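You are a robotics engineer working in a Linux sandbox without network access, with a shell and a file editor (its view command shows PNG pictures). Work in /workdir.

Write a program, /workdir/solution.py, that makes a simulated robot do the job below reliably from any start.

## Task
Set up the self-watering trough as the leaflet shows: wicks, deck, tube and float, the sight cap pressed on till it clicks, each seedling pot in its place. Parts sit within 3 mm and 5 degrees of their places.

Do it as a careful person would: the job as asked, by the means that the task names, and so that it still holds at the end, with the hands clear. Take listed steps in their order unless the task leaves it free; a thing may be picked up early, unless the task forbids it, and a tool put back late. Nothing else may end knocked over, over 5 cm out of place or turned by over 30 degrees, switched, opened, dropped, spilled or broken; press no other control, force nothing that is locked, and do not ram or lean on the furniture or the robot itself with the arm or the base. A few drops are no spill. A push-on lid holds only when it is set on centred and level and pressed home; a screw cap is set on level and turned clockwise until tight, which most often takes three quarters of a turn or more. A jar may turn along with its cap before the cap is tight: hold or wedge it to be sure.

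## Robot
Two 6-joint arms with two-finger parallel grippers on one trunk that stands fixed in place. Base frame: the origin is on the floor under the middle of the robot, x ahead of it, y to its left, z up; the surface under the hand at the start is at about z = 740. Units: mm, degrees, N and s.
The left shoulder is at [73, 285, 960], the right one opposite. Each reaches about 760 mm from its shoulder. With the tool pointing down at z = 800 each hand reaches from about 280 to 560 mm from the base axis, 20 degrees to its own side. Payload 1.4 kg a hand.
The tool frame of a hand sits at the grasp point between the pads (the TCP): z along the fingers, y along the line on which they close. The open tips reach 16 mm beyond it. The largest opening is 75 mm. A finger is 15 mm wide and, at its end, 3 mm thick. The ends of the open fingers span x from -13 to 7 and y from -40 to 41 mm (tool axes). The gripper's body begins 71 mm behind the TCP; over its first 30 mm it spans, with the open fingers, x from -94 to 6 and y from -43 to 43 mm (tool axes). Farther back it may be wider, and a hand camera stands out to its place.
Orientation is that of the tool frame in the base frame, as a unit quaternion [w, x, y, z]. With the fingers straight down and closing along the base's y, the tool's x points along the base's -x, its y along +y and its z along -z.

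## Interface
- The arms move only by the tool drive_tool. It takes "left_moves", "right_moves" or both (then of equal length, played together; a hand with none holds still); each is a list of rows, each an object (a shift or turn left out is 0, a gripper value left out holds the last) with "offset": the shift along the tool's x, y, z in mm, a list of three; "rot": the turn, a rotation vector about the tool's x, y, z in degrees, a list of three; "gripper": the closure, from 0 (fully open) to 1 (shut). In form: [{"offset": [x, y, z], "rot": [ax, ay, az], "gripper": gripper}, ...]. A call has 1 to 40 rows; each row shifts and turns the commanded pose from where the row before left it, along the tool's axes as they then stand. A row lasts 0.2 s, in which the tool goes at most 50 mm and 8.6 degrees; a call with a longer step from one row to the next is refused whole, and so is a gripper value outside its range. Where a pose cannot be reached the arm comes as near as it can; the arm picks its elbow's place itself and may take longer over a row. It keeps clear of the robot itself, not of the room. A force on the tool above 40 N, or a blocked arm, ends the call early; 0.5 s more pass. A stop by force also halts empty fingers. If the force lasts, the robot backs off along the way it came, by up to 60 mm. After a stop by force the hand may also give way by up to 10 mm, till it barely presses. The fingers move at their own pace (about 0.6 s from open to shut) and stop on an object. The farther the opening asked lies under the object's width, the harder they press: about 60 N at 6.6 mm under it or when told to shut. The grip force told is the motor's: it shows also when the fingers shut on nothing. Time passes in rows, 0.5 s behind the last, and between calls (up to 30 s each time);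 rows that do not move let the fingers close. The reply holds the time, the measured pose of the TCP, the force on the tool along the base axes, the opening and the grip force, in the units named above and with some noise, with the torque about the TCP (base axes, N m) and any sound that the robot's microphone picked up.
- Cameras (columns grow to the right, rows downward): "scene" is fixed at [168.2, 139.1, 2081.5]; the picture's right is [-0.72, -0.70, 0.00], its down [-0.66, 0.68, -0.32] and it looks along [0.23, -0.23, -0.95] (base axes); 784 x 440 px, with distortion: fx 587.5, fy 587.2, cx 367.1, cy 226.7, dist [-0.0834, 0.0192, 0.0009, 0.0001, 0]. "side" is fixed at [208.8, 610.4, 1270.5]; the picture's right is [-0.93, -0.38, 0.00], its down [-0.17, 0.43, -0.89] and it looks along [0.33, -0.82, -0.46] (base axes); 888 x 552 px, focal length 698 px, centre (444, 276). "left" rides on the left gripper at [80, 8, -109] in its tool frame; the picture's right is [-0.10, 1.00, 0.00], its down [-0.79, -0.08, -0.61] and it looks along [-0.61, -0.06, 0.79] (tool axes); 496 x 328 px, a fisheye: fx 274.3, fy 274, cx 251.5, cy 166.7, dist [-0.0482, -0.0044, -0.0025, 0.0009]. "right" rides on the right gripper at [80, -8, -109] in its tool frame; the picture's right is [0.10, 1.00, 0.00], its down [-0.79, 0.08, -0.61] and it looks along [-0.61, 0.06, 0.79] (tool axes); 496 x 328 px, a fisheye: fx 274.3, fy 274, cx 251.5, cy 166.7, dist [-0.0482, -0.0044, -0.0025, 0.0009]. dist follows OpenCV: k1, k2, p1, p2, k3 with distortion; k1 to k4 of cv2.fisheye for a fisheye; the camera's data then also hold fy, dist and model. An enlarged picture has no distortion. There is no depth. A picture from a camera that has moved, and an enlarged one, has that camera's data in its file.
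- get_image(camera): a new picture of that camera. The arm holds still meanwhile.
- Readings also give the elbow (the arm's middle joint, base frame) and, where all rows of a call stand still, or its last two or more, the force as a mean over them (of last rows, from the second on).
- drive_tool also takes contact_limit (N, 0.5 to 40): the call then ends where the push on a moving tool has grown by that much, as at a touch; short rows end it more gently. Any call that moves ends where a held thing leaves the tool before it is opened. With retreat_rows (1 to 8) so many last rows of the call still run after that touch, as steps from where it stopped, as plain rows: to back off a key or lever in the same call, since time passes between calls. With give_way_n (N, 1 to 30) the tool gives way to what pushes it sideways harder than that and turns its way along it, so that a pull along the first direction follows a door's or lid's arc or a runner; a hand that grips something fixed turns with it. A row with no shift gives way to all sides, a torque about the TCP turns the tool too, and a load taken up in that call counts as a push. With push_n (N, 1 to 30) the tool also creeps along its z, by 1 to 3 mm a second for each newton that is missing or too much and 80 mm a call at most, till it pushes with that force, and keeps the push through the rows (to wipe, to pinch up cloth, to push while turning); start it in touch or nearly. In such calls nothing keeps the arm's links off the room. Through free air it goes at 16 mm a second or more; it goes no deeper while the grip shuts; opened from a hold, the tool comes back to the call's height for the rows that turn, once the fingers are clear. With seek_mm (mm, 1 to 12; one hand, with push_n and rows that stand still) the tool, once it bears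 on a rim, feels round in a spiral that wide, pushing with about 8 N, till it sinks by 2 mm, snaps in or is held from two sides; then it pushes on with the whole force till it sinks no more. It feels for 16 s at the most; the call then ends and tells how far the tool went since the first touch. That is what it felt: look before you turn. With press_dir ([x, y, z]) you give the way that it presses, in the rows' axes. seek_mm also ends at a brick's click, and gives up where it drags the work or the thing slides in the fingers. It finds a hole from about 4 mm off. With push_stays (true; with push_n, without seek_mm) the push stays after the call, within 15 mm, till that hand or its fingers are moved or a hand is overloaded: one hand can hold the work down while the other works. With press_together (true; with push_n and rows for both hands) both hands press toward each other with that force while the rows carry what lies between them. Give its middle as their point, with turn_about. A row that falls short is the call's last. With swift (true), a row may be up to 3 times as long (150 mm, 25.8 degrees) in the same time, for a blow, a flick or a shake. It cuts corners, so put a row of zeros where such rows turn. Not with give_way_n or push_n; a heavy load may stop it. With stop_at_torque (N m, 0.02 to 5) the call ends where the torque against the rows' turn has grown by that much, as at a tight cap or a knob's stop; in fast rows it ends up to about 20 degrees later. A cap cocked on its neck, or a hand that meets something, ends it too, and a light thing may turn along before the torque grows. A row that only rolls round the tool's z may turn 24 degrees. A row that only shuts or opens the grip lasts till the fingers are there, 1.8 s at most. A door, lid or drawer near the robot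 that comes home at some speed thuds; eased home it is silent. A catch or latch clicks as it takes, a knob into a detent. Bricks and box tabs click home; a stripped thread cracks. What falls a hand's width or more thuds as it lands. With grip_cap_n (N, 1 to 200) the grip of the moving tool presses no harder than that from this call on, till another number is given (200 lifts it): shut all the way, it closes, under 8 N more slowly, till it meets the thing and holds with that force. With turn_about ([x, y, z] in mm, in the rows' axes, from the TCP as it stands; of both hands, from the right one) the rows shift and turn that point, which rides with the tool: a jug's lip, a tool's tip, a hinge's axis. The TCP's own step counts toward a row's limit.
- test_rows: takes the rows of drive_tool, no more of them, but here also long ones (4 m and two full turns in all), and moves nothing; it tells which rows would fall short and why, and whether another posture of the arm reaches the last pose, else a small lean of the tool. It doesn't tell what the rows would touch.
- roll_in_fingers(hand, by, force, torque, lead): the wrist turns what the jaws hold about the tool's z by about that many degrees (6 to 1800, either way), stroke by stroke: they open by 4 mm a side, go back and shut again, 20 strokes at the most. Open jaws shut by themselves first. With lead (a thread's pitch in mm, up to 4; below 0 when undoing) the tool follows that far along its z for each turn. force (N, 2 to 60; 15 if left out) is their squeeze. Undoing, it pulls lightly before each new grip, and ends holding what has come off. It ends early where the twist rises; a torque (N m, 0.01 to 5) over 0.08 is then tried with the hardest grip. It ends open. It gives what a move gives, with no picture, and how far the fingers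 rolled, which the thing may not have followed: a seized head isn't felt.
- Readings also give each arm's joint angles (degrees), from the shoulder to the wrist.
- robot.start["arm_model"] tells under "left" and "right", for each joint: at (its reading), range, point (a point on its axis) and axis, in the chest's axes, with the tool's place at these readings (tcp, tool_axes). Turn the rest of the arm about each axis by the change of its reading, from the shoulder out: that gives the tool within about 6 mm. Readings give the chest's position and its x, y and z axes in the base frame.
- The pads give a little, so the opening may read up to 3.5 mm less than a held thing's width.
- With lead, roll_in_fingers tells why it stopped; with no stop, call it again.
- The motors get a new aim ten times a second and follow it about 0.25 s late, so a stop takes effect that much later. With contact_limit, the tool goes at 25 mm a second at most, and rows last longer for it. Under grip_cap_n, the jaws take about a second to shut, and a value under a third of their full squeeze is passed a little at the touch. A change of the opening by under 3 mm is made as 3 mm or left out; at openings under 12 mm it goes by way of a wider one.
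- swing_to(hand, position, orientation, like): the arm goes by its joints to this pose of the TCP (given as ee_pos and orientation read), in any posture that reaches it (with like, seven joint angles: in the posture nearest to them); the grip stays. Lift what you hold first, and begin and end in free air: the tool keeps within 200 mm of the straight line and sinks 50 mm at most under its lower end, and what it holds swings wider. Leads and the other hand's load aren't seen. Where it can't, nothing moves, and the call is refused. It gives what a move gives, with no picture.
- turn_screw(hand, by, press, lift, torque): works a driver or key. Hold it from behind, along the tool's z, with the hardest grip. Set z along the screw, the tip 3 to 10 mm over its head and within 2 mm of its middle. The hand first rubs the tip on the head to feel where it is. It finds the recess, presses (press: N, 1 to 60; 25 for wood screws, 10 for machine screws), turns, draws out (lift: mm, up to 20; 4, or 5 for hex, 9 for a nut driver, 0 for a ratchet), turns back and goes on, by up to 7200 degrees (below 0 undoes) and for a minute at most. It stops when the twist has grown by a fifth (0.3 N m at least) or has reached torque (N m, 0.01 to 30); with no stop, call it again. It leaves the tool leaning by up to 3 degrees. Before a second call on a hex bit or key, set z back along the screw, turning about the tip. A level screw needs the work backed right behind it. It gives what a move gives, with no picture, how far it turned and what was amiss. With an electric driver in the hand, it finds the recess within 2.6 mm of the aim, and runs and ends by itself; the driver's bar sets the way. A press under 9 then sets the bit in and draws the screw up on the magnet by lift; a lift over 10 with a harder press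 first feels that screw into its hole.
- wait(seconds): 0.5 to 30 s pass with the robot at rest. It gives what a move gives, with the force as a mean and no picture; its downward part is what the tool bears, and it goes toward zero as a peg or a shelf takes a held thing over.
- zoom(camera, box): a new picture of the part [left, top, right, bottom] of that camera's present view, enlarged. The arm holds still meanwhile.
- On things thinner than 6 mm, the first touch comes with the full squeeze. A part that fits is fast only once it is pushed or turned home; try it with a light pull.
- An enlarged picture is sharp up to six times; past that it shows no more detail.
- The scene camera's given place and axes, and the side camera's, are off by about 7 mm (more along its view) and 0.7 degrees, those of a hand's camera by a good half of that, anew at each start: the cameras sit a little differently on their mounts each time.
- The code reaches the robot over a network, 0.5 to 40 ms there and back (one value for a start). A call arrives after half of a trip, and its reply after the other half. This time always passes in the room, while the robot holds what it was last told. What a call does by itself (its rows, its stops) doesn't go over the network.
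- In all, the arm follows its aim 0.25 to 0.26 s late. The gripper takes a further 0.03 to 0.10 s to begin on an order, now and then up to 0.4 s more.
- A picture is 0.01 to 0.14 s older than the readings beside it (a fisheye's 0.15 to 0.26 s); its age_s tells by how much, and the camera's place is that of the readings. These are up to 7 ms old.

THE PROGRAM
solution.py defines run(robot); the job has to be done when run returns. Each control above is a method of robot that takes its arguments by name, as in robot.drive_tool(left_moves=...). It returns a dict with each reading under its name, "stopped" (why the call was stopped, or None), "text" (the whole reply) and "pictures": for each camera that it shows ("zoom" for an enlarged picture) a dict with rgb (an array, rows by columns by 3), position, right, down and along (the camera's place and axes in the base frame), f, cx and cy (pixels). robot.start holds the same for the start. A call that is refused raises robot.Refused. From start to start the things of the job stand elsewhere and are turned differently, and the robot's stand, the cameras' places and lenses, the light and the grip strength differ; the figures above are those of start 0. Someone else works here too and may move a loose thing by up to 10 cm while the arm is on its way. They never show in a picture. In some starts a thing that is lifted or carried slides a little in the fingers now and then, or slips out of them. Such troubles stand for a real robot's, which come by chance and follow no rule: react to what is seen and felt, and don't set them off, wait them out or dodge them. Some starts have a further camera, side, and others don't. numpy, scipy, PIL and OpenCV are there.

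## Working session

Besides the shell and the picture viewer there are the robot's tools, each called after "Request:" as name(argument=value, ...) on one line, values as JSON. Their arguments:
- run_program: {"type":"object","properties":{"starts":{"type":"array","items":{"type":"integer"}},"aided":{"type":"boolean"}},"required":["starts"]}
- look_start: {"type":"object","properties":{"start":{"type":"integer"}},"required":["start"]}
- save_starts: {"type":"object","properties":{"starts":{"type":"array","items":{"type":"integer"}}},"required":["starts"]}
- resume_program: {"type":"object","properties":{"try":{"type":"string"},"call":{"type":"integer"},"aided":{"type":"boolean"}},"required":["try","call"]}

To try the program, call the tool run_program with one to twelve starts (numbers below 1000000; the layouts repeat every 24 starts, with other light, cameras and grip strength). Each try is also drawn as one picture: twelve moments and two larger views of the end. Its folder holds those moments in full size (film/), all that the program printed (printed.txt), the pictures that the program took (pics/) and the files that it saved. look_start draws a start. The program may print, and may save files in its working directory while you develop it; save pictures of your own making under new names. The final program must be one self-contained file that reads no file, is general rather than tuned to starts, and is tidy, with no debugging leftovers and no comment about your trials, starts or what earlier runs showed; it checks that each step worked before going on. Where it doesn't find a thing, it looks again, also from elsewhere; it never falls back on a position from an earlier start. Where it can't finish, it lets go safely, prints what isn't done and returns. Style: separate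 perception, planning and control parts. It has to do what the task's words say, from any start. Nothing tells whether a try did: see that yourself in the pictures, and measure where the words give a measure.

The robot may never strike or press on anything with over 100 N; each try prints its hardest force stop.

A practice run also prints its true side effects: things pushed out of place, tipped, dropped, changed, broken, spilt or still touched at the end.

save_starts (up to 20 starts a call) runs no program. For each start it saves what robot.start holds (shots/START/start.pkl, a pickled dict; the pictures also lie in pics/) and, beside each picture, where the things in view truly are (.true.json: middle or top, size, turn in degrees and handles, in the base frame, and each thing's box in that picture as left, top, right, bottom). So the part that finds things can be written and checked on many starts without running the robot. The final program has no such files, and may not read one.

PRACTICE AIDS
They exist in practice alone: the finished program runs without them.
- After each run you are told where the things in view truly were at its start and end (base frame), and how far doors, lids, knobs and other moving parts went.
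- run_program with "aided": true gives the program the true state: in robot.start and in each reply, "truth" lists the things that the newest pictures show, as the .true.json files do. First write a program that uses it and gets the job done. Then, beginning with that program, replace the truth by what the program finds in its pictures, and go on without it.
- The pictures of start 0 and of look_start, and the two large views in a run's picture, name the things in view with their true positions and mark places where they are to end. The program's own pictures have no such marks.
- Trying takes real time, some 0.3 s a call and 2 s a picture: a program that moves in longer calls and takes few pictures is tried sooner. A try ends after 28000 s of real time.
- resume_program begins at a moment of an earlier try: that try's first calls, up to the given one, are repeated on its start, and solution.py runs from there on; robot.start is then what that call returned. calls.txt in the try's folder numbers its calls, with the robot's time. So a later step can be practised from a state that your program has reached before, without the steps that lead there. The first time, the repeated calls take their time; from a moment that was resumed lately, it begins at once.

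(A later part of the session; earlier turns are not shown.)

```bash
cd /workdir && ls runs/015*/pics | grep zoom.png | tr '\n' ' ' | sed 's/_zoom.png//g' | cut -c1-900; echo; ls runs/015*/pics | wc -l; grep zoom runs/015*/calls.txt | awk '{print $1}' | tr '\n' ' ' | cut -c1-500; du -sh runs/015*
```

```text
002 004 008 010 013 014 015 016 017 018 019 020 021 026 027 030 031 038 042 046 052 055 056 059 066 067 071 072 079 080 082 087 091 092 094 1000 1001 1002 1003 1004 101 103 108 110 117 119 124 127 131 133 138 140 144 146 150 152 157 159 162 166 167 168 169 170 171 172 173 174 176 177 184 191 192 194 195 198 201 205 209 211 212 216 222 223 227 228 233 236 239 246 249 261 262 268 274 278 283 286 287 290 294 296 302 303 306 307 311 313 316 320 322 323 324 331 333 335 338 340 345 347 352 356 362 368 370 372 379 385 391 393 401 407 413 419 421 425 428 435 438 444 450 452 456 457 458 459 460 461 462 463 464 466 467 468 474 480 486 493 495 499 500 501 502 504 511 517 523 524 526 533 539 545 551 553 561 567 573 579 581 586 593 599 603 605 608 613 614 616 617 620 625 629 635 637 638 639 645 649 654 661 663 670 675 681 685 687 690 696 701 707 709 716 720 725 729 731 737 744 750 756 758 762 768 771

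582
2 4 7 9 11 12 13 14 15 16 17 18 19 23 24 26 27 33 37 40 45 48 49 51 57 58 61 62 68 69 71 75 78 79 81 87 89 93 95 101 103 108 110 114 116 120 122 126 128 131 133 138 140 142 145 146 147 148 149 150 151 152 153 155 156 162 168 169 171 172 175 178 181 185 187 188 191 197 198 201 202 207 209 212 219 221 232 233 239 244 248 253 255 256 259 263 265 271 272 274 275 279 281 284 288 290 291 292 298 300 302 305 307 312 314 318 322 328 334 336 338 344 350 356 358 365 371 377 383 385 389 391 398 401 407 413
112M	runs/015_start3
```

```bash
cd /workdir/dev && python3 - <<'EOF'
s=open('vm.py').read()
s=s.replace('''    p=f"{rundir(run)}/pics/{call:03d}_zoom"; j''','''    d=rundir(run); calls=[int(l.split()[0]) for l in open(d+'/calls.txt') if 'zoom' in l]; files=sorted(glob.glob(d+'/pics/*_zoom.png'),key=lambda f:int(os.path.basename(f).split('_')[0]))
    if os.path.exists(d+'/zooms.txt'): calls=[int(x) for x in open(d+'/zooms.txt')]
    p=files[calls.index(call)-len(calls)][:-4]; j''')
open('vm.py','w').write(s)
s=open('log.py').read()
s=s.replace("v.call=_S['calls']; return v","v.call=_S['calls']; open('zooms.txt','a').write(f'{v.call}\\n'); return v")
open('log.py','w').write(s)
EOF
python3 vm.py 015 58 271 272 586 592 594
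```

```text
(no output)
```

View /workdir/v/a.png

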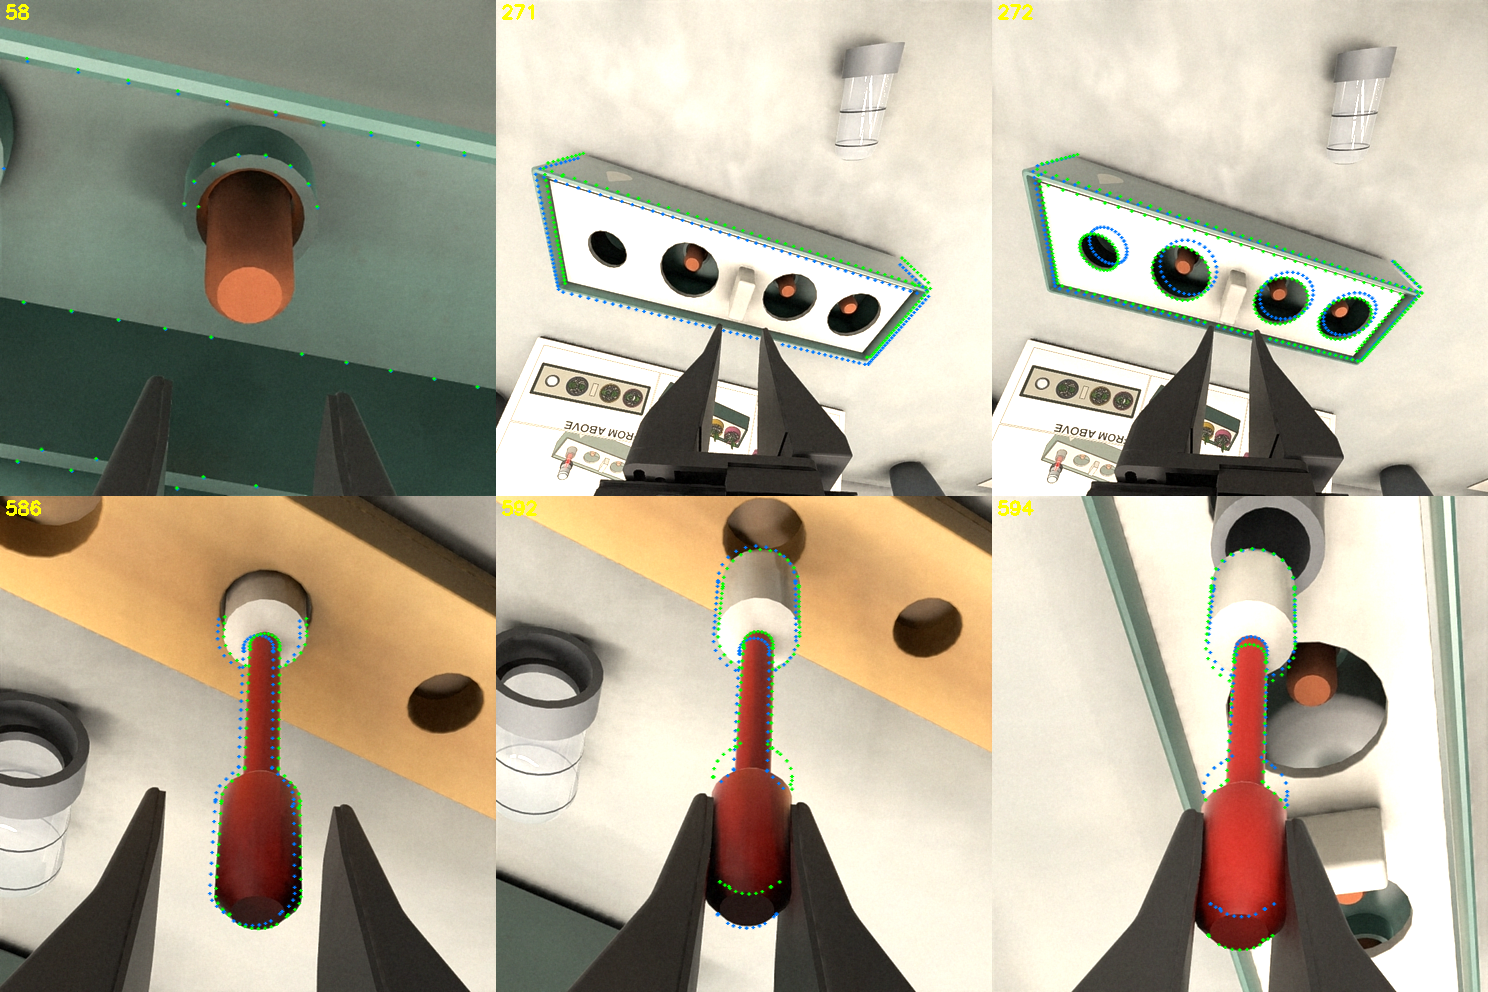

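```bash
cd /workdir/dev && cat > t_f.py <<'EOF'
from vm import *
M=meas('015'); print([m['call'] for m in M if m['kind']=='float'][:200:3])
ims=[]
for c in (582,594,602,795):
    v=getview('015',c); m=[m for m in M if m['call']==c and m['kind']=='float'][0]
    P=v.project(apply(m['fit'],FLOAT.corners())); lo=np.maximum(P.min(0)-25,0).astype(int); hi=(P.max(0)+25).astype(int)
    im=draw(v,[],gain=1.3)[lo[1]:hi[1],lo[0]:hi[0]]; k=900/im.shape[0]; ims.append(cv2.resize(im,None,fx=k,fy=k,interpolation=cv2.INTER_CUBIC))
grid(ims,4)
EOF
python3 t_f.py; cat cal2.py | cut -c1-200; grep -A12 '"level float"' ../shots/3/pics/*scene.true.json | tr -d ' \n' | cut -c1-400
```

```text
[574, 586, 602, 617, 631, 643, 656, 671, 684, 698, 712, 725, 733, 745, 760, 774, 799, 813, 828, 842, 854, 863, 881, 895, 910, 913, 928, 942]
from calib import *
def truth_pose(t):
    c=np.array(t['centre'],float)
    if t['tilt']>45:
        R=about(2,t['yaw'])@about(1,t['tilt']); return frame(R,c-R[:,2]*t['size'][2]/2)
    return flat_pose(c[0],c[1],t['foot_top_z'][0],t['yaw'])
def looks(key,runs=('011_start0','011_start3')):
    out=[]
    for r in runs:
        D=pickle.load(open(f'/workdir/runs/{r}/data.pkl','rb'))
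        for l in D['looks']:
            if key in l['t']['name'] and not('blue' in l['t']['name'] and r.endswith('3')):
                v=View(l['view']); W=truth_pose(l['t']); T=inv(l['cam'])@W
                A=adjoint(inv(W)@l['tool']); C=A@variances(6,1.5)@A.T
                if key not in('deck','watering','block'): C[5,:]=C[:,5]=0
                scr=[(hand_shape(l['gap']),inv(l['cam'])@l['tool'],2)]
                out.append(dict(view=v,T=T,C=C+1e-7*np.eye(6),screens=scr,name=l['t']['name'],W=W,l=l))
    return out
if __name__=='__main__':
    key=sys.argv[1]
    fn,fixed={'wick':(wick_shape,['r']),'tube':(tube_shape,['r']),'cap':(cap_shape,['r']),'float':(float_shape,['top']),'deck':(deck_shape,['hx','t']),'seedling':(lambda p:pot_shape('x',p),['r'])}[key
    POT_CUES['x']=ANY
    par=dict((pot_shape if key=='seedling' else fn).__defaults__[0]); data=looks(key)
    for a in sys.argv[2:]: k,v=a.split('='); par[k]=float(v)
    calibrate(fn,par,data,iters=8,fixed=fixed,reach=5)
    calibrate(fn,par,data,iters=6,fixed=fixed,reach=3,first_search=False)
    for d in data: print(np.round(d['fit'].found,2),d['fit'].count,(d['l']['cam']@d['T'])[:3,3]-d['W'][:3,3])
    grid([draw(d['view'],[(fn(par),d['T'],(0,255,255))],screens=d['screens'],gain=1.4) for d in data[:8]],4)
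{"time_s":0.0,"things":[{"name":"wateringtrough","centre":[536.0,-190.0,771.0],"size":[270.0,80.0,62.0],"yaw":-88.0,"tilt":0,"foot_top_z":[740.0,802.0],"box":[316,165,390,267]},{"name":"claywick","centre":[386.0,-249.0,758.0],"size":[14.0,14.0,36.0],"yaw":-36.0,"tilt":0,"foot_top_z":[740.0,776.0],"box":[389,172,394,181]},{"name":"claywick","centre":[439.0,-251.0,758.0],"size":[14.0,14.0,36.0],"yaw
```

View /workdir/v/a.png

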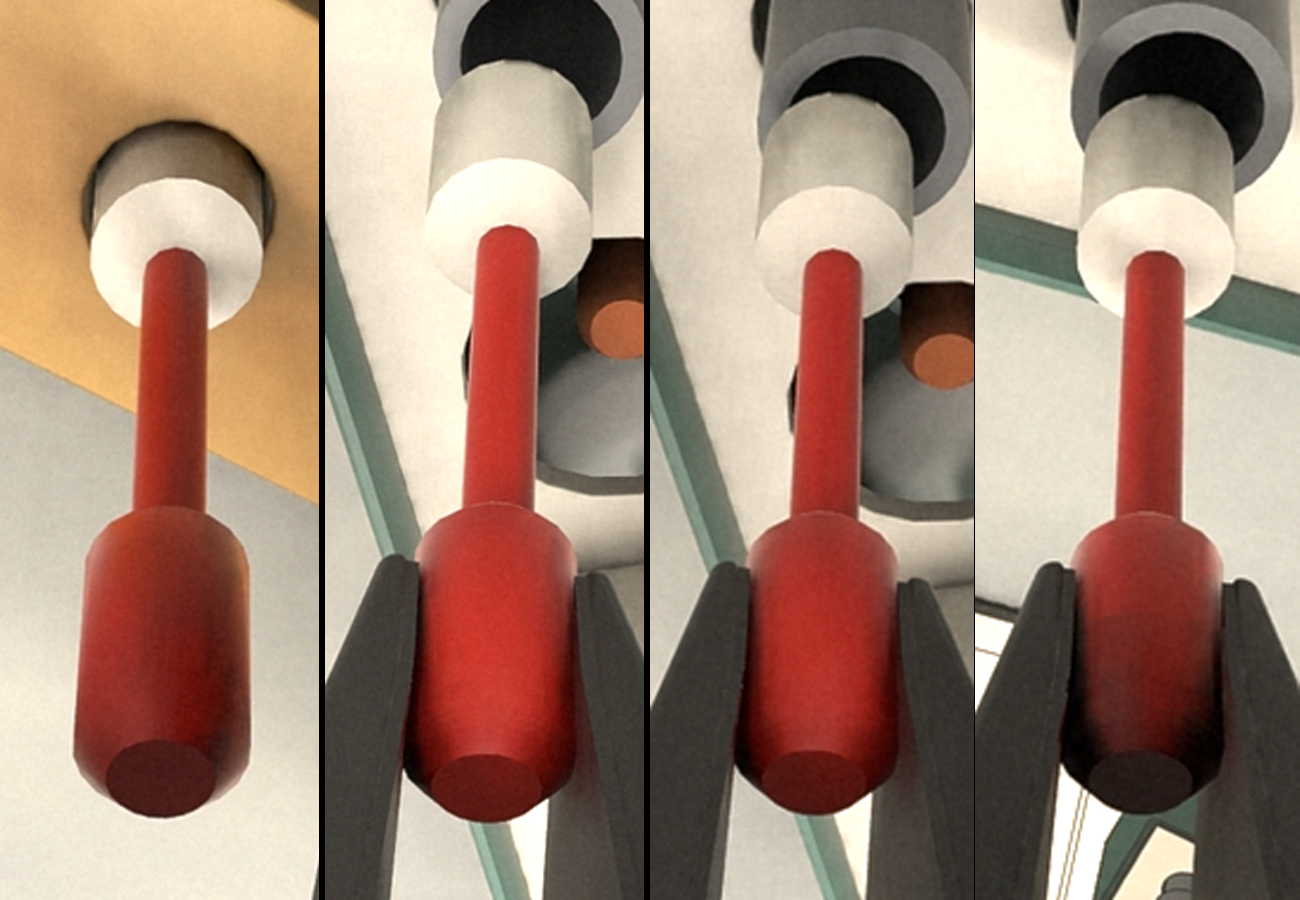

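```bash
cd /workdir/dev && cat calib.py | cut -c1-260; python3 -c "
import json
for t in json.load(open('../shots/3/pics/000_scene.true.json'))['things']:
    if any(k in t['name'] for k in ('float','cap','tube','pink')): print(t)"
```

```text
from lib import *
def calibrate(fn,par,data,iters=6,fixed=(),reach=3,verbose=True,first_search=True):
    """data: list of dict(view,T,C,screens,(prior))"""
    keys=[k for k in par if k not in fixed]
    for it in range(iters):
        sh=fn(par); alt=[fn({**par,k:par[k]+0.01}) for k in keys]
        Hh=np.eye(len(keys))*0.2; g=np.zeros(len(keys)); res=[]; fs=[]
        for d in data:
            v=d['view']; pi=np.linalg.inv(d['C']); prior=d.setdefault('prior',d['T'])
            f=fit_shape(v,sh,prior,d['C'],d['screens']) if (first_search and it in(0,iters//2)) else refine_pose(v,sh,d['T'],prior,pi,d['screens'])
            if f is None: continue
            d['T']=T=f.pose; d['fit']=f; fs.append(f.found)
            s=Samples(v,sh,T,d['screens']); eye=inv(T)[:3,3]; rows=sh.edges_from(eye)
            idx=np.argmin(((s.points[:,None]-rows[None,:,:3])**2).sum(2),1)
            off,stg=edge_offsets(v,s,reach)
            A=np.einsum('ni,nik->nk',s.normals,s.jacobian); B=[]
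            for a in alt:
                r2=a.edges_from(eye)
                if len(r2)!=len(rows): B.append(np.zeros(len(s))); continue
                B.append(((v.project(apply(T,r2[idx,:3]))-s.pixels)*s.normals).sum(1)/0.01)
            B=np.array(B).T
            w=np.clip((stg-.03)/.08,0,1)/(1+(off/1.5)**2)**2/np.hypot(.35,.12*s.scale)**2*min(1,40/len(s))
            AA=A.T@(A*w[:,None])+pi; AB=A.T@(B*w[:,None]); Ar=A.T@(w*off)+pi@twist_between(T,prior)
            Hh+=B.T@(B*w[:,None])-AB.T@np.linalg.solve(AA,AB); g+=B.T@(w*off)-AB.T@np.linalg.solve(AA,Ar)
        dp=np.linalg.solve(Hh,g)
        for k,x in zip(keys,dp): par[k]+=float(np.clip(x*1.3,-1,1))
    sd=np.sqrt(np.diag(np.linalg.inv(Hh)))
    print(' '.join(f'{k}={par[k]:.2f}({e:.2f})' for k,e in zip(keys,sd)),'| found',np.round(np.mean(fs),2),np.round(np.min(fs),2))
    return par
{'name': 'level tube', 'centre': [266.0, -261.0, 775.0], 'size': [24.0, 24.0, 70.0], 'yaw': 39.0, 'tilt': 0, 'foot_top_z': [740.0, 810.0], 'box': [422, 144, 435, 162]}
{'name': 'level float', 'centre': [334.0, -137.0, 789.0], 'size': [16.0, 16.0, 88.0], 'yaw': -82.0, 'tilt': 0, 'foot_top_z': [745.0, 833.0], 'box': [424, 193, 433, 206]}
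{'name': 'pink seedling pot', 'centre': [502.0, -426.0, 787.0], 'size': [50.0, 50.0, 94.0], 'yaw': -95.0, 'tilt': 0, 'foot_top_z': [740.0, 834.0], 'box': [318, 126, 337, 149]}
{'name': 'sight cap', 'centre': [419.0, -150.0, 755.0], 'size': [30.0, 30.0, 50.0], 'yaw': 22.0, 'tilt': 92, 'foot_top_z': [738.0, 771.0], 'box': [389, 202, 407, 221]}
```

```bash
cd /workdir/dev && cat > t_f.py <<'EOF'
from vm import *
from cal2 import looks,calibrate
def fs(p):
    s = Shape().bound((0, 0, 44), 46)
    s.turned([(p['b']-0.6*p['b0z'], 0), (p['b'], p['b0z']), (p['b'], p['bz']), (p['s'], p['bz2'])], ANY)
    s.circle(p['b'], p['bz'], (-1, 1), LIGHT, n=32, facing=(1, 0))
    s.turned([(p['s'], p['bz2']), (p['s'], p['hz0']), (p['e'],p['hz0']), (p['h'], p['hz']), (p['h'], p['hz2']), (p['e'], p['top'])], RED)
    return s
M=meas('015'); F={m['call']:m for m in M if m['kind']=='float'}; data=looks('float')
for d in data: d['screens']=d['screens']
def add(c,T,C):
    m=F[c]; data.append(dict(view=getview('015',c),T=T,C=C,screens=[x for x in scr(m) if x[0] is not DECK.screen and x[0] is not TROUGH.screen]))
for c in (574,578,582,586): add(c,F[c]['fit'],variances(1.5,1))
for c in (592,594,602,606,795,799,811): add(c,F[592]['T'],variances(1,1))
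par=dict(b=8,b0z=2.8,bz=22,bz2=25,s=2.9,hz0=62,hz=65.2,h=6.45,hz2=84.9,e=4,top=88)
calibrate(fs,par,data,iters=8,fixed=['top','hz0'],reach=6); calibrate(fs,par,data,iters=8,fixed=['top','hz0'],reach=3,first_search=False)
for d in data: print(round(d['fit'].found,2),d['fit'].count,twist_between(d['prior'],d['T'])/np.r_[1,1,1,DEG,DEG,DEG])
grid([draw(d['view'],[(fs(par),d['T'],(0,255,255))],screens=d['screens'],gain=1.3) for d in data[-9:-3]],3)
EOF
python3 t_f.py
```

```text
b=8.09(0.02) b0z=3.25(0.31) bz=20.15(0.21) bz2=23.24(0.20) s=2.87(0.01) hz=65.24(0.10) h=6.44(0.02) hz2=85.24(0.07) e=4.33(0.04) | found 0.88 0.78
b=8.07(0.02) b0z=3.36(0.31) bz=20.25(0.21) bz2=23.34(0.20) s=2.86(0.01) hz=65.28(0.09) h=6.44(0.02) hz2=85.24(0.07) e=4.31(0.04) | found 0.89 0.78
0.82 175 [-0.62  5.09 -0.56  0.98 -0.57 -0.  ]
0.88 145 [ 1.68  5.12 -2.95  1.16 -0.85 -0.  ]
0.83 144 [-1.32  3.48 -2.18  1.31 -0.29  0.  ]
0.8 169 [ 2.09  3.47  3.05  0.16 -0.5   0.  ]
0.81 173 [-8.75  0.43 -1.44 -0.67  2.29  0.  ]
0.87 150 [-6.01  0.21 -1.32 -0.15  2.14  0.  ]
0.87 141 [-9.74 -1.55 -3.85 -0.48  2.61 -0.  ]
0.78 169 [-7.89  1.04  1.89 -0.95  2.04  0.  ]
0.96 136 [ 0.68 -1.26  0.15 -1.17 -0.63 -0.  ]
0.94 136 [ 0.62 -1.2   0.3  -1.22 -0.64  0.  ]
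0.93 138 [ 0.71 -1.35  0.03 -1.16 -0.61  0.  ]
0.93 136 [ 0.82 -1.56 -0.03 -1.26 -0.66 -0.  ]
0.93 139 [ 0.79  0.39  0.03 -0.46 -0.75 -0.  ]
0.9 142 [ 0.56  0.41  0.02 -0.48 -0.67 -0.  ]
0.89 142 [ 0.46  0.36  0.06 -0.54 -0.58  0.  ]
0.92 142 [ 0.42  0.34  0.04 -0.55 -0.54 -0.  ]
0.95 130 [-0.05  0.36  0.13 -0.57 -0.18  0.  ]
0.92 130 [-0.04  0.38  0.19 -0.62 -0.21  0.  ]
0.88 130 [-0.08  0.35  0.16 -0.66 -0.24  0.  ]
```

```bash
cd /workdir/dev && cat > t_drive2.py <<'EOF'
from t_drive import *
np.set_printoptions(precision=2,suppress=True,linewidth=250,floatmode='fixed',sign=' ')
for side in('right','left'):
    arm,D=load_drive('015_start3',3,side)
    D=[d for d in D if d['call']<600 and not d['k'].get('touching') or d['call']<270]
    did=np.array([d['q']-d['q0'] for d in D]); want=np.array([d['goal']-d['q0'] for d in D]); lag=np.array([d['qa']-d['q'] for d in D])
    # differences between successive sliding observations with opposite signs
    for j in range(6):
        k=np.flatnonzero((np.abs(want[:,j])>0.35)&(did[:,j]*np.sign(want[:,j])>0.2)); hs=[]; same=[]
        for a,b in zip(k,k[1:]):
            if np.abs(want[a+1:b+1]).sum(0).max()<12: (hs if want[a,j]*want[b,j]<0 else same).append((lag[b,j]-lag[a,j])*np.sign(want[b,j])/2)
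        print(side,j,len(hs),np.round(np.median(hs),2) if hs else '',np.round(np.std(hs),2) if hs else '',len(same),np.round(np.std(same)*1.41,2) if same else '')
EOF
python3 t_drive2.py 2>/dev/null
```

```text
right 0 4 0.06 0.1 2 0.02
right 1 41 0.43 0.18 45 0.2
right 2 79 0.07 0.24 65 0.29
right 3 88 0.1 0.16 61 0.25
right 4 4 0.28 0.03 4 0.03
right 5 5 0.13 0.06 1 0.0
left 0 0   0 
left 1 5 0.18 0.18 4 0.31
left 2 5 0.15 0.39 5 0.51
left 3 6 0.29 0.26 4 0.35
left 4 0   1 0.0
left 5 1 0.07 0.0 0 
```

```bash
cd /workdir && python3 - <<'EOF'
p='/workdir/src/h_hand.py'; s=open(p).read()
a=s.index('class Hand:'); b=s.index('    def _readings')
s=s[:a]+'''class Lead:
    """Learns by how much each joint must be led: by an offset, and by its friction in the way that it turns."""

    FRICTION = np.array([0.1, 0.43, 0.15, 0.15, 0.2, 0.15])
    SCATTER = np.array([0.09, 0.14, 0.25, 0.22, 0.1, 0.1])

    def __init__(self):
        self.state = np.c_[np.zeros(6), self.FRICTION]
        self.P = np.zeros((6, 2, 2))
        self.doubt(0.4, 0.3)

    def doubt(self, offset, friction=0.0):
        self.P[:, 0, 0] += offset ** 2
        self.P[:, 1, 1] += (friction * self.FRICTION) ** 2

    def angles(self, ways):
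        return self.state[:, 0] + ways * self.state[:, 1]

    def learn(self, ways, short, travel):
        """Takes in by how much the joints fell short after turning these ways (from -1 to 1)."""
        self.doubt(0.025 + 0.008 * travel + np.abs(short).max() ** 2 / 6, min(0.02 + 0.005 * travel, 0.2))
        A = np.c_[np.ones(6), ways]
        spread = np.einsum("jab,jb->ja", self.P, A)
        gain = spread / ((spread * A).sum(1) + self.SCATTER ** 2)[:, None]
        self.state += gain * short[:, None]
        self.state[:, 1] = np.clip(self.state[:, 1], 0.3 * self.FRICTION, 3 * self.FRICTION)
        self.P -= gain[:, :, None] * spread[:, None]


class Hand:
    """Drives one arm to true poses, keeping track of the pose that its motors aim at."""

    def __init__(self, robot, side, belief):
        self.robot, self.side = robot, side
        self.arm = Arm(robot.start["arm_model"][side], np.array(robot.start["chest position"]))
        self.reply = robot.start
        self.tool = ToolNode(belief, self.arm, *self._readings())
        self.camera = Camera(robot, side, belief, self.tool)
        self.aim, self.lead = self.tool.told, Lead()
        self.held = self.held_gap = None
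        self.parked = np.array([80 * np.sign(self.arm.base[1]), -5, 95, 75, 0, 0])

'''+s[b:]
a=s.index('    def send('); b=s.index('    def follow(')
s=s[:a]+'''    def send(self, aims, gap=None, **options):
        """Leads the motors' aim through the poses, in rows that are rounded as the robot rounds them.

        Tells whether the calls ran to their end.
        """
        rows = []
        for aim in aims:
            start, d = self.aim, twist_between(self.aim, aim)
            n = int(max(np.linalg.norm(d[:3]) / 48, np.linalg.norm(d[3:]) / (8 * DEG))) + 1
            for i in range(1, n + 1):
                row = np.round(twist_between(self.aim, blend(start, aim, i / n)) / ROW_UNITS, 1)
                rows.append({"offset": row[:3].tolist(), "rot": row[3:].tolist()})
                self.aim = twisted(self.aim, row * ROW_UNITS)
        if gap is not None:
            rows[0]["gripper"] = float(np.clip(1 - gap / FULL_GAP, 0, 1))
        for i in range(0, len(rows), 40):
            self.reply = self.robot.drive_tool(**{self.side + "_moves": rows[i:i + 40]}, **options)
            self.tool.moved(*self._readings())
            if self.reply["stopped"]:
                self.aim, self.lead = self.tool.told, Lead()
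                return False
        return True

    def drive(self, path, gap=None, touching=False, **options):
        """Follows joint angles, one set a row, as the motors are to read them; tells whether the arm got near their end."""
        q = np.vstack([self.arm.solve(self.tool.told)[0], path])
        rows = np.r_[1:len(q), len(q) - 1]
        ways = np.clip((q[np.minimum(rows + 2, len(q) - 1)] - q[np.maximum(rows - 3, 0)]) / 0.2, -1, 1)
        if not self.send(self.arm.pose(q[rows] + self.lead.angles(ways)), gap, **options):
            return False
        if np.linalg.norm(twist_between(self.arm.pose(q[-1]), self.tool.told)[:3]) > 25:
            self.aim, self.lead = self.tool.told, Lead()
            return False
        if not touching:
            self.lead.learn(ways[-1], q[-1] - self.arm.solve(self.tool.told)[0], np.abs(q[-1] - q[0]).max())
        return True

'''+s[b:]
a=s.index('    def go('); b=s.index('    def settle(')
s=s[:a]+'''    def go(self, *poses, step=12, **options):
        """Moves in straight lines through true poses nearby at `step` mm a row."""
        path = [self.tool.told]
        for start, goal in ((path[-1], self.tool.told_for(pose)) for pose in poses):
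            d = twist_between(start, goal)
            n = int(max(np.linalg.norm(d[:3]) / step, np.linalg.norm(d[3:]) / (4 * DEG))) + 1
            path += [blend(start, goal, i / n) for i in range(1, n + 1)]
        return self.drive(self.arm.solve(np.array(path[1:]))[0], **options)

'''+s[b:]
s=s.replace('''class Lead:''','''ROW_UNITS = np.array([1, 1, 1, DEG, DEG, DEG])


class Lead:''')
s=s.replace("def settle(self, pose, within=0.8, tries=4","def settle(self, pose, within=1.0, tries=3")
open(p,'w').write(s)

p='/workdir/src/b_parts.py'; s=open(p).read()
a=s.index('def float_shape'); b=s.index('def cap_shape')
s=s[:a]+'''def float_shape():
    s = Shape().bound((0, 0, 44), 46).turned([(6.1, 0), (8.05, 3.2), (8.05, 20.2), (2.86, 23.3)], ANY)
    s.circle(8.05, 20.2, (-1, 1), LIGHT, n=32, facing=(1, 0))
    return s.turned([(2.86, 23.3), (2.86, 62.5), (4.3, 62.5), (6.44, 65.25), (6.44, 85.25), (4.3, 88)], RED)


'''+s[b:]
s=s.replace("(FLOOR - 0.1, 70)","(FLOOR - 0.1, 80)").replace("((129.3, 34.3, 46), (133.6, 38.6, 66))","((128, 33, 40), (134.9, 39.9, 72))")
s=s.replace("drum(r + 0.2, -2, r + 0.2, 8, x)","drum(r + 0.2, -8, r + 0.2, 12, x)").replace("drum(9.1, -2, 9.1, 72)","drum(9.1, -8, 9.1, 78)").replace("drum(12, -2, 12, 20)","drum(12, -8, 12, 20)")
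open(p,'w').write(s)

p='/workdir/src/e_survey.py'; s=open(p).read()
s=s.replace('''    def standing(self, without=()):''','''    @property
    def landmark(self):
        """What best shows where the trough is."""
        return self.deck if self.deck.state == "seated" else self.trough

    def standing(self, without=()):''')
open(p,'w').write(s)

p='/workdir/src/i_handle.py'; s=open(p).read()
a=s.index('    def sight('); b=s.index('    def measure_held(')
s=s[:a]+'''    def sight(self, hand, thing):
        """Makes sure that a loose thing and its neighbours are where they are thought to be."""
        near = [t for t in self.bench.standing([thing, self.bench.leaflet])
                if t.state == "loose" and np.linalg.norm(t.middle - thing.middle) < 110 + t.kind.radius]
        for t in [thing] + near:
            t.doubt(t.shake() / 8)
        view = self.eyes.picture(hand, [thing], 80)
        if thing.kind.two_ended and not thing.sighted:
            self.eyes.check_ends(hand, view, thing)
        if not self.eyes.measure(hand, view, thing):
            thing.refute()
            raise Trouble(f"the {thing.kind.name} isn't where it was")
        thing.sighted = True
        near = [self.bench.landmark if t is self.bench.trough else t for t in near]
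        missing = [t for t in near if self.eyes.measure(hand, view, t) is False and t.in_full_view(hand.camera, view)]
        if missing and not all(t.rechecked for t in missing):
            for t in missing:
                t.rechecked = True
            raise Trouble(f"the {missing[0].kind.name} may have been moved")

'''+s[b:]
a=s.index('        hand.go(shifted(above, max('); b=s.index('        hand.close(kind.squeeze)')
s=s[:a]+'''        hand.go(shifted(above, max(hand.pose[2, 3] - above[2, 3], 0) * UP), above, gap=gap)
        for height in (above[2, 3] - hop.take[2, 3], 0):
            if self.eyes.measure(hand, self.eyes.picture(hand, [thing], 8), thing) is False:
                hand.go(above)
                raise Trouble(f"the {kind.name} isn't where it was")
            hand.settle(shifted(thing.pose @ grasp, height * UP), 1.2)
            hand.settle(thing.pose @ grasp, 1.2)
'''+s[b:]
s=s.replace('''        self.check_grip(hand)
        self.measure_held(hand)

    # ---- placing''','''        self.check_grip(hand)

    # ---- placing''')
s=s.replace("25) * UP), 8)","25) * UP), step=8)")
s=s.replace("        hand.settle(pose, 2.5, 2)\n","        hand.settle(pose, 4, 1)\n")
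a=s.index('    def align(')
s=s[:a]+'''    def align(self, hand, seat, height):
        """Holds the part `height` over its seat, looking and correcting until it is about centred there."""
        for _ in range(4):
            hand.settle(self.hold_over(hand, seat, height), 1.0, 3, hand.held.local[:3, 3])
            self.look_in(hand, seat)
            if seat.offset(hand.held) < 2 and seat.lean(hand.held) < 1.5:
                return

    def lower(self, hand, seat, height, width=0.0):
        """Centres the part and lowers it gently to a height over its seat; tells whether it got there.

        With a `width` it bears on what it meets, and feels round in a spiral that wide.
        """
        goal = self.hold_over(hand, seat, height)
        spiral = [shifted(goal, direction(30 * i) * width * np.sqrt(i / 32)) for i in range(1, 33)] + [goal]
        hand.go(shifted(goal, (hand.pose - goal)[2, 3] * UP), goal, *spiral * bool(width), step=3, touching=True)
        self.check_grip(hand)
        return hand.pose[2, 3] - goal[2, 3] < 3

    def enter(self, hand, seat, height):
        """Leads the part's foot through an opening; where it meets the rim, it feels for the way in."""
        for width in (2.0, 3.0, 4.0):
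            self.align(hand, seat, height + 3)
            if self.lower(hand, seat, height - 6):
                return
            self.look_in(hand, seat)
            if self.lower(hand, seat, height - 7, width):
                return
            self.look_in(hand, seat)
            hand.go(self.hold_over(hand, seat, height + 3))
        raise Trouble(f"the {hand.held.kind.name} doesn't go in")

    def insert(self, hand, site):
        """Leads the held part through its seat's openings, one after the other, and lets it go there."""
        thing, seat, landmark = hand.held, site.seat, self.bench.landmark
        self.measure_held(hand)
        self.bench.trough.doubt(self.bench.trough.shake() / 8)
        if self.eyes.measure(hand, self.eyes.picture(hand, [landmark], 10), landmark) is False:
            raise Trouble("the trough isn't where it was")
        for height in seat.gates:
            if height > site.drop:
                self.enter(hand, seat, height)
        if thing.kind is CAP:
            self.press(hand, seat)
        elif seat.height(thing) > site.drop + 2:
            self.lower(hand, seat, site.drop)
        thing.seat(seat)
        self.release(hand, site)
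        self.inspect(hand, thing)

    def inspect(self, hand, thing):
        """Looks from above at whether a part that was let go sits in its place."""
        self.travel(hand, viewpoint(self.planner.room(), hand.arm, thing.middle, 200))
        view = self.eyes.picture(hand, [thing], 60 if thing.kind.round else 15)
        seen = {}
        for t in dict.fromkeys((self.bench.landmark, thing.place.guide, thing)):
            seen[t] = self.eyes.measure(hand, view, t)
        if seen[thing] is False or not thing.place.holds(thing):
            print(f"the {thing.kind.name} doesn't sit right")

    def press(self, hand, seat):
        raise NotImplementedError
'''
open(p,'w').write(s)

p='/workdir/src/f_plan.py'; s=open(p).read()
s=s.replace("self.gates[-1][0] + dz","self.gates[0] + dz")
s=s.replace('''at which the part's foot meets an opening, each with the
    miss that the opening forgives; `drops` are''','''at which the part's foot meets an opening;
    `drops` are''')
open(p,'w').write(s)
p='/workdir/src/j_job.py'; s=open(p).read()
for a,b in (("[(10, 1.0)]","[10]"),("[(12, 1.0)]","[12]"),("[(45.6, 0.45), (10, 1.3)]","[45.6, 10]"),("[(70, 0.6)]","[70]"),("[(28, 1.5)]","[28]"),("[(30, 1.0)]","[30]")): s=s.replace(a,b)
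open(p,'w').write(s)
s=open('dev/log.py').read()
s=s.replace("lambda s,h,se,z:f\"to {z} ","lambda s,h,se,z,w=0:f\"to {z} w{w} ")
s=s.replace("aim=self.aim,","aim=self.aim,lead=self.lead.state.copy(),")
open('dev/log.py','w').write(s)
EOF
cat > dev/r.py <<'EOF'
def resumed(job):
    for h in job.hands:
        if not hasattr(h,'lead'): h.lead=Lead()
    new=leaflet_steps(job.bench)
    for (ts,old),(_,ns) in zip(job.steps,new):
        for o,n in zip(old,ns): o.__dict__.update(n.__dict__)
    job.work()
EOF
python3 dev/build.py dev/log.py runs/015_start3/ck272 dev/r.py; ls -la solution.py runs/015_start3/ck272
```

```text
-rw-r--r-- 1 agent agent 354978 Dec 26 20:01 runs/015_start3/ck272
-rw-r--r-- 1 agent agent 579425 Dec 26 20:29 solution.py
```

Request:
resume_program(try="015_start3", call=272)

```text
start 3: the program ran to its end; ended at 681 s after 270 calls; force stops 0; side effects: wt dome is still touched; picture: runs/017_start3/film.png
truly, at the start (base frame, mm): watering trough middle [536.0, -190.0, 771.0], turned -88.0 degrees; clay wick middle [386.0, -249.0, 758.0], turned -36.0 degrees; clay wick middle [439.0, -251.0, 758.0], turned -81.0 degrees; clay wick middle [422.0, -218.0, 758.0], turned -65.0 degrees; pot deck middle [559.0, 136.0, 754.0], turned 141.0 degrees; level tube middle [266.0, -261.0, 775.0], turned 39.0 degrees; level float middle [334.0, -137.0, 789.0], turned -82.0 degrees; pink seedling pot middle [502.0, -426.0, 787.0], turned -95.0 degrees; yellow seedling pot middle [419.0, -472.0, 787.0], turned 170.0 degrees; blue seedling pot middle [388.0, -312.0, 787.0], turned -120.0 degrees; sight cap middle [419.0, -150.0, 755.0], turned 22.0 degrees; parts block middle [329.0, -94.0, 748.0], turned -82.0 degrees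; filter screen middle [438.0, -565.0, 757.0], turned -90.0 degrees; valve wheel middle [348.0, -615.0, 753.0], turned -90.0 degrees; filter bowl middle [533.0, -580.0, 767.0], turned -90.0 degrees
truly, at the end (base frame, mm): watering trough middle [530.0, -191.0, 771.0], turned -91.0 degrees; clay wick middle [532.0, -93.0, 766.0], turned -83.0 degrees; clay wick middle [530.0, -151.0, 766.0], turned -84.0 degrees; clay wick middle [529.0, -231.0, 766.0], turned -66.0 degrees; pot deck middle [529.0, -191.0, 804.0], turned -91.0 degrees; level tube middle [528.0, -268.0, 807.0], turned 61.0 degrees; level float middle [517.0, -287.0, 792.0], turned -120.0 degrees; pink seedling pot middle [502.0, -426.0, 787.0], turned -95.0 degrees; yellow seedling pot middle [419.0, -472.0, 787.0], turned 170.0 degrees; blue seedling pot middle [388.0, -312.0, 787.0], turned -120.0 degrees; sight cap middle [510.0, -288.0, 836.0], turned 179.0 degrees; parts block middle [329.0, -94.0, 748.0], turned -82.0 degrees; filter screen middle [438.0, -565.0, 757.0], turned -90.0 degrees; filter bowl middle [533.0, -580.0, 767.0], turned -90.0 degrees; trough leaflet middle [802.0, -178.0, 873.0], turned -92.0 degrees; valve wheel middle [348.0, -615.0, 753.0], turned -90.0 degrees
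truly, parts that move: plant carton back bottom flap turns from 90 (shut) to 0 (open) degrees: 0 at the start, 0 to 0 on the way, 0 at the end; plant carton right bottom flap turns from 90 (shut) to 0 (open) degrees: -0 at the start, -0 to -0 on the way, -0 at the end; plant carton back wall turns from 90 (shut) to 0 (open) degrees: 178 at the start, 178 to 178 on the way, 178 at the end
Looking again: the tube doesn't go in
the tube doesn't sit right
Looking again: the float doesn't go in
Looking again: the float doesn't go in
the float doesn't sit right
~~~~~~~~~~~~~^^^^^^^^^^^^
  File "solution.py", line 2096, in g
    r=f(self,*a,**k)
  File "solution.py", line 1943, in insert
    self.press(hand, seat)
    ~~~~~~~~~~^^^^^^^^^^^^
  File "solution.py", line 2157, in g
    checkpoint(name); return f(self,*a,**k)
                             ~^^^^^^^^^^^^^
  File "solution.py", line 1961, in press
    raise NotImplementedError
NotImplementedError
```

```bash
cd /workdir; cat runs/017*/out.txt | cut -c1-170 | tail -120
```

```text
    settle 1 left [0.47 0.31 0.48] 0.3 F [-1.3  0.5  0.8]
  m127 c495 sight cap/loose True n149 found 0.72 score 0.51 sur 1 d [-0.87  0.95  1.18] lean 0.2 at [ 398. -170.  757.]
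  m128 c495 deck/seated True n30 found 0.97 score 0.86 sur 1 d [-1.37 -0.77 -0.  ] lean 0.3 at [ 531. -204.  792.]
  m129 c495 parts block/loose True n37 found 1.00 score 0.63 sur 0 d [-0.15  0.2   0.23] lean 0.1 at [ 333. -104.  740.]
take [c495 797s] sight cap right az 21 tilt 13 at [ 423. -161.  766.] w 26.5 play 7.0
   TEXT 496 ['stops so far: 1']
  m130 c497 sight cap/loose True n147 found 0.76 score 0.57 sur 3 d [-3.1   0.3  -1.64] lean 0.3 at [ 399. -170.  757.]
   TEXT 498 ['stops so far: 1']
    settle 1 left [ 0.57  0.61 -0.21] 0.3 F [ 0.3 -0.1  0.6]
   TEXT 499 ['stops so far: 1']
   TEXT 500 ['stops so far: 1']
    settle 2 left [-0.15 -0.61 -0.27] 0.1 F [ 2.6  0.7 -0.2]
  m131 c501 sight cap/loose True n145 found 0.81 score 0.60 sur 1 d [0.96 0.7  1.24] lean 0.2 at [ 399. -170.  757.]
    settle 0 left [0.06 0.53 1.47] 0.1 F [ 2.6  0.7 -0.2]
    settle 0 left [0.06 0.53 1.47] 0.1 F [ 2.6  0.7 -0.2]
   TEXT 502 ['stops so far: 1']
   TEXT 503 ['stops so far: 1']
   take c503 -> None gap 26.2 slip [-1.89  0.    1.72  0.   -0.25 -0.13]
CHECKPOINT 503 deliver
   TEXT 504 ['stops so far: 1']
    settle 0 left [ 0.18  0.29 -0.68] 0.3 F [-0.2  0.7 -0.2]
set_down [c504 813s] az 90 tilt 15 at [ 400. -127.  793.] gap 26.2
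  m132 c505 sight cap/held True n139 found 0.87 score 0.62 sur 7 d [ 0.13 -2.85  0.97] lean 0.5 at [ 402. -152.  786.]
   TEXT 506 ['stops so far: 1']
   TEXT 507 ['stops so far: 1']
    settle 2 left [-0.24  0.26  0.7 ] 0.2 F [-0.9 -0.7  0.3]
   TEXT 508 ['stops so far: 1']
   TEXT 509 ['stops so far: 1']
    settle 2 left [-0.36 -0.13 -2.48] 0.0 F [0.4 0.1 3.7]
release [c509 821s] F [0.4 0.1 3.7]
   TEXT 510 ['stops so far: 1']
   TEXT 511 ['stops so far: 1']
CHECKPOINT 511 fetch
approach [c511 823s] sight cap right az 90 tilt -35 at [ 400. -116.  763.] -> az -24 tilt 61 at [ 507. -300.  838.] seat
   TEXT 512 ['stops so far: 1']
   TEXT 513 ['stops so far: 1']
    settle 1 left [-2.3   0.81  0.55] 0.2 F [ 0.5 -0.9  0.5]
  m133 c514 sight cap/loose True n117 found 0.90 score 0.59 sur 6 d [3.98 0.98 5.04] lean 2.4 at [ 403. -148.  757.]
  m- c514 deck/seated None
  m134 c514 parts block/loose True n50 found 1.00 score 0.63 sur 2 d [-1.76  2.53 -0.8 ] lean 0.4 at [ 332. -103.  740.]
take [c514 827s] sight cap right az 90 tilt -32 at [ 403. -117.  765.] w 26.5 play 7.0
   TEXT 515 ['stops so far: 1']
  m135 c516 sight cap/loose True n117 found 0.92 score 0.67 sur 1 d [-0.08  0.65  1.13] lean 0.1 at [ 403. -150.  758.]
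   TEXT 517 ['stops so far: 1']
    settle 1 left [ 0.56 -0.07  2.06] 0.3 F [ 0.   0.3 -0.7]
   TEXT 518 ['stops so far: 1']
   TEXT 519 ['stops so far: 1']
    settle 2 left [-0.3  -0.74 -0.32] 0.1 F [ 0.  -1.5 -0.5]
  m136 c520 sight cap/loose True n117 found 0.95 score 0.69 sur 1 d [0.22 0.6  1.16] lean 0.1 at [ 404. -150.  758.]
   TEXT 521 ['stops so far: 1']
   TEXT 522 ['stops so far: 1']
    settle 2 left [0.79 0.58 1.32] 0.2 F [ 0.7 -0.6  0. ]
    settle 0 left [0.79 0.58 1.32] 0.2 F [ 0.7 -0.6  0. ]
   TEXT 523 ['stops so far: 1']
   TEXT 524 ['stops so far: 1']
   take c524 -> None gap 26.2 slip [-0.09  0.   -0.27  0.   -0.07 -0.09]
CHECKPOINT 524 deliver
   TEXT 525 ['stops so far: 1']
   TEXT 526 ['stops so far: 1']
   TEXT 527 ['stops so far: 1']
    settle 1 left [ 0.23  0.76 -2.89] 0.2 F [ 1.4  0.7 -1.5]
insert [c527 854s] az -26 tilt 66 at [ 507. -300.  878.] drop 0 gap 26.0
  m137 c528 sight cap/held True n105 found 0.96 score 0.76 sur 3 d [-1.63  0.13 -0.5 ] lean 0.8 at [ 517. -303.  845.]
  m138 c529 deck/seated True n85 found 0.81 score 0.68 sur 5 d [-2.01 -2.3   1.96] lean 0.3 at [ 529. -205.  792.]
   TEXT 530 ['stops so far: 1']
   TEXT 531 ['stops so far: 1']
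   TEXT 532 ['stops so far: 1']
    settle 3 left [ 0.28 -0.18  0.15] 0.2 F [-1.1 -0.4  0.3]
  m139 c533 tube/seated False 
  m140 c533 sight cap/held True n105 found 0.91 score 0.75 sur 0 d [-0.13  0.07  0.03] lean 0.2 at [ 515. -303.  835.]
   look_in c533 -> None rel [-0.31 -0.22 30.04] off 2.85 lean 0.1
    settle 0 left [0.32 0.25 0.96] 0.1 F [-1.1 -0.4  0.3]
  m141 c534 tube/seated True n45 found 0.44 score 0.25 sur 35 d [-14.73   3.73 -13.74] lean 2.5 at [ 520. -302.  743.]
  m142 c534 sight cap/held True n105 found 0.96 score 0.75 sur 0 d [-0.07  0.01  0.02] lean 0.0 at [ 523. -305.  846.]
   look_in c534 -> None rel [ 9.81 -3.69 43.63] off 14.86 lean 2.2
   TEXT 535 ['stops so far: 1']
   TEXT 536 ['stops so far: 1']
   TEXT 537 ['stops so far: 1']
    settle 3 left [0.69 0.18 1.07] 0.3 F [0.6 0.5 0.9]
  m143 c538 tube/seated True n55 found 0.56 score 0.34 sur 21 d [-3.6   2.47 -6.41] lean 4.2 at [ 520. -301.  740.]
  m144 c538 sight cap/held True n105 found 0.94 score 0.74 sur 0 d [-0.04  0.02  0.03] lean 0.1 at [ 515. -304.  835.]
   look_in c538 -> None rel [-2.46 -2.19 35.36] off 2.11 lean 3.8
   TEXT 539 ['stops so far: 1']
   TEXT 540 ['stops so far: 1']
    settle 2 left [-0.64 -0.17  0.09] 0.3 F [0.3 0.1 0.2]
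  m145 c541 tube/seated True n60 found 0.40 score 0.34 sur 10 d [-6.97 -2.41 -5.74] lean 1.2 at [ 519. -301.  739.]
  m146 c541 sight cap/held True n105 found 0.94 score 0.74 sur 0 d [0.06 0.04 0.03] lean 0.1 at [ 523. -301.  835.]
   look_in c541 -> None rel [ 6.98  0.47 35.82] off 9.09 lean 0.9
   TEXT 542 ['stops so far: 1']
   lower c542 -> True to 22 w0 rel [-4.7  -0.13 17.55] off 3.66 lean 0.9 F [0.9 0.7 1.4]
CHECKPOINT 542 press
Traceback (most recent call last):
  File "solution.py", line 2174, in run
    _S['job'],_S['calls']=_Un(_io.BytesIO(_zl.decompress(_b64.b64decode(STATE)))).load(); resumed(_S['job'])
                                                                                          ~~~~~~~^^^^^^^^^^^
  File "solution.py", line 2188, in resumed
    job.work()
    ~~~~~~~~^^
  File "solution.py", line 2049, in work
    self.deliver(holders[0])
    ~~~~~~~~~~~~^^^^^^^^^^^^
  File "solution.py", line 2157, in g
    checkpoint(name); return f(self,*a,**k)
                             ~^^^^^^^^^^^^^
  File "solution.py", line 2034, in deliver
    (self.handler.insert if site.seat else self.handler.set_down)(hand, site)
    ~~~~~~~~~~~~~~~~~~~~~~~~~~~~~~~~~~~~~~~~~~~~~~~~~~~~~~~~~~~~~^^^^^^^^^^^^
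  File "solution.py", line 2096, in g
    r=f(self,*a,**k)
  File "solution.py", line 1943, in insert
    self.press(hand, seat)
    ~~~~~~~~~~^^^^^^^^^^^^
  File "solution.py", line 2157, in g
    checkpoint(name); return f(self,*a,**k)
                             ~^^^^^^^^^^^^^
  File "solution.py", line 1961, in press
    raise NotImplementedError
NotImplementedError

END 542 879 s, cpu 28
```

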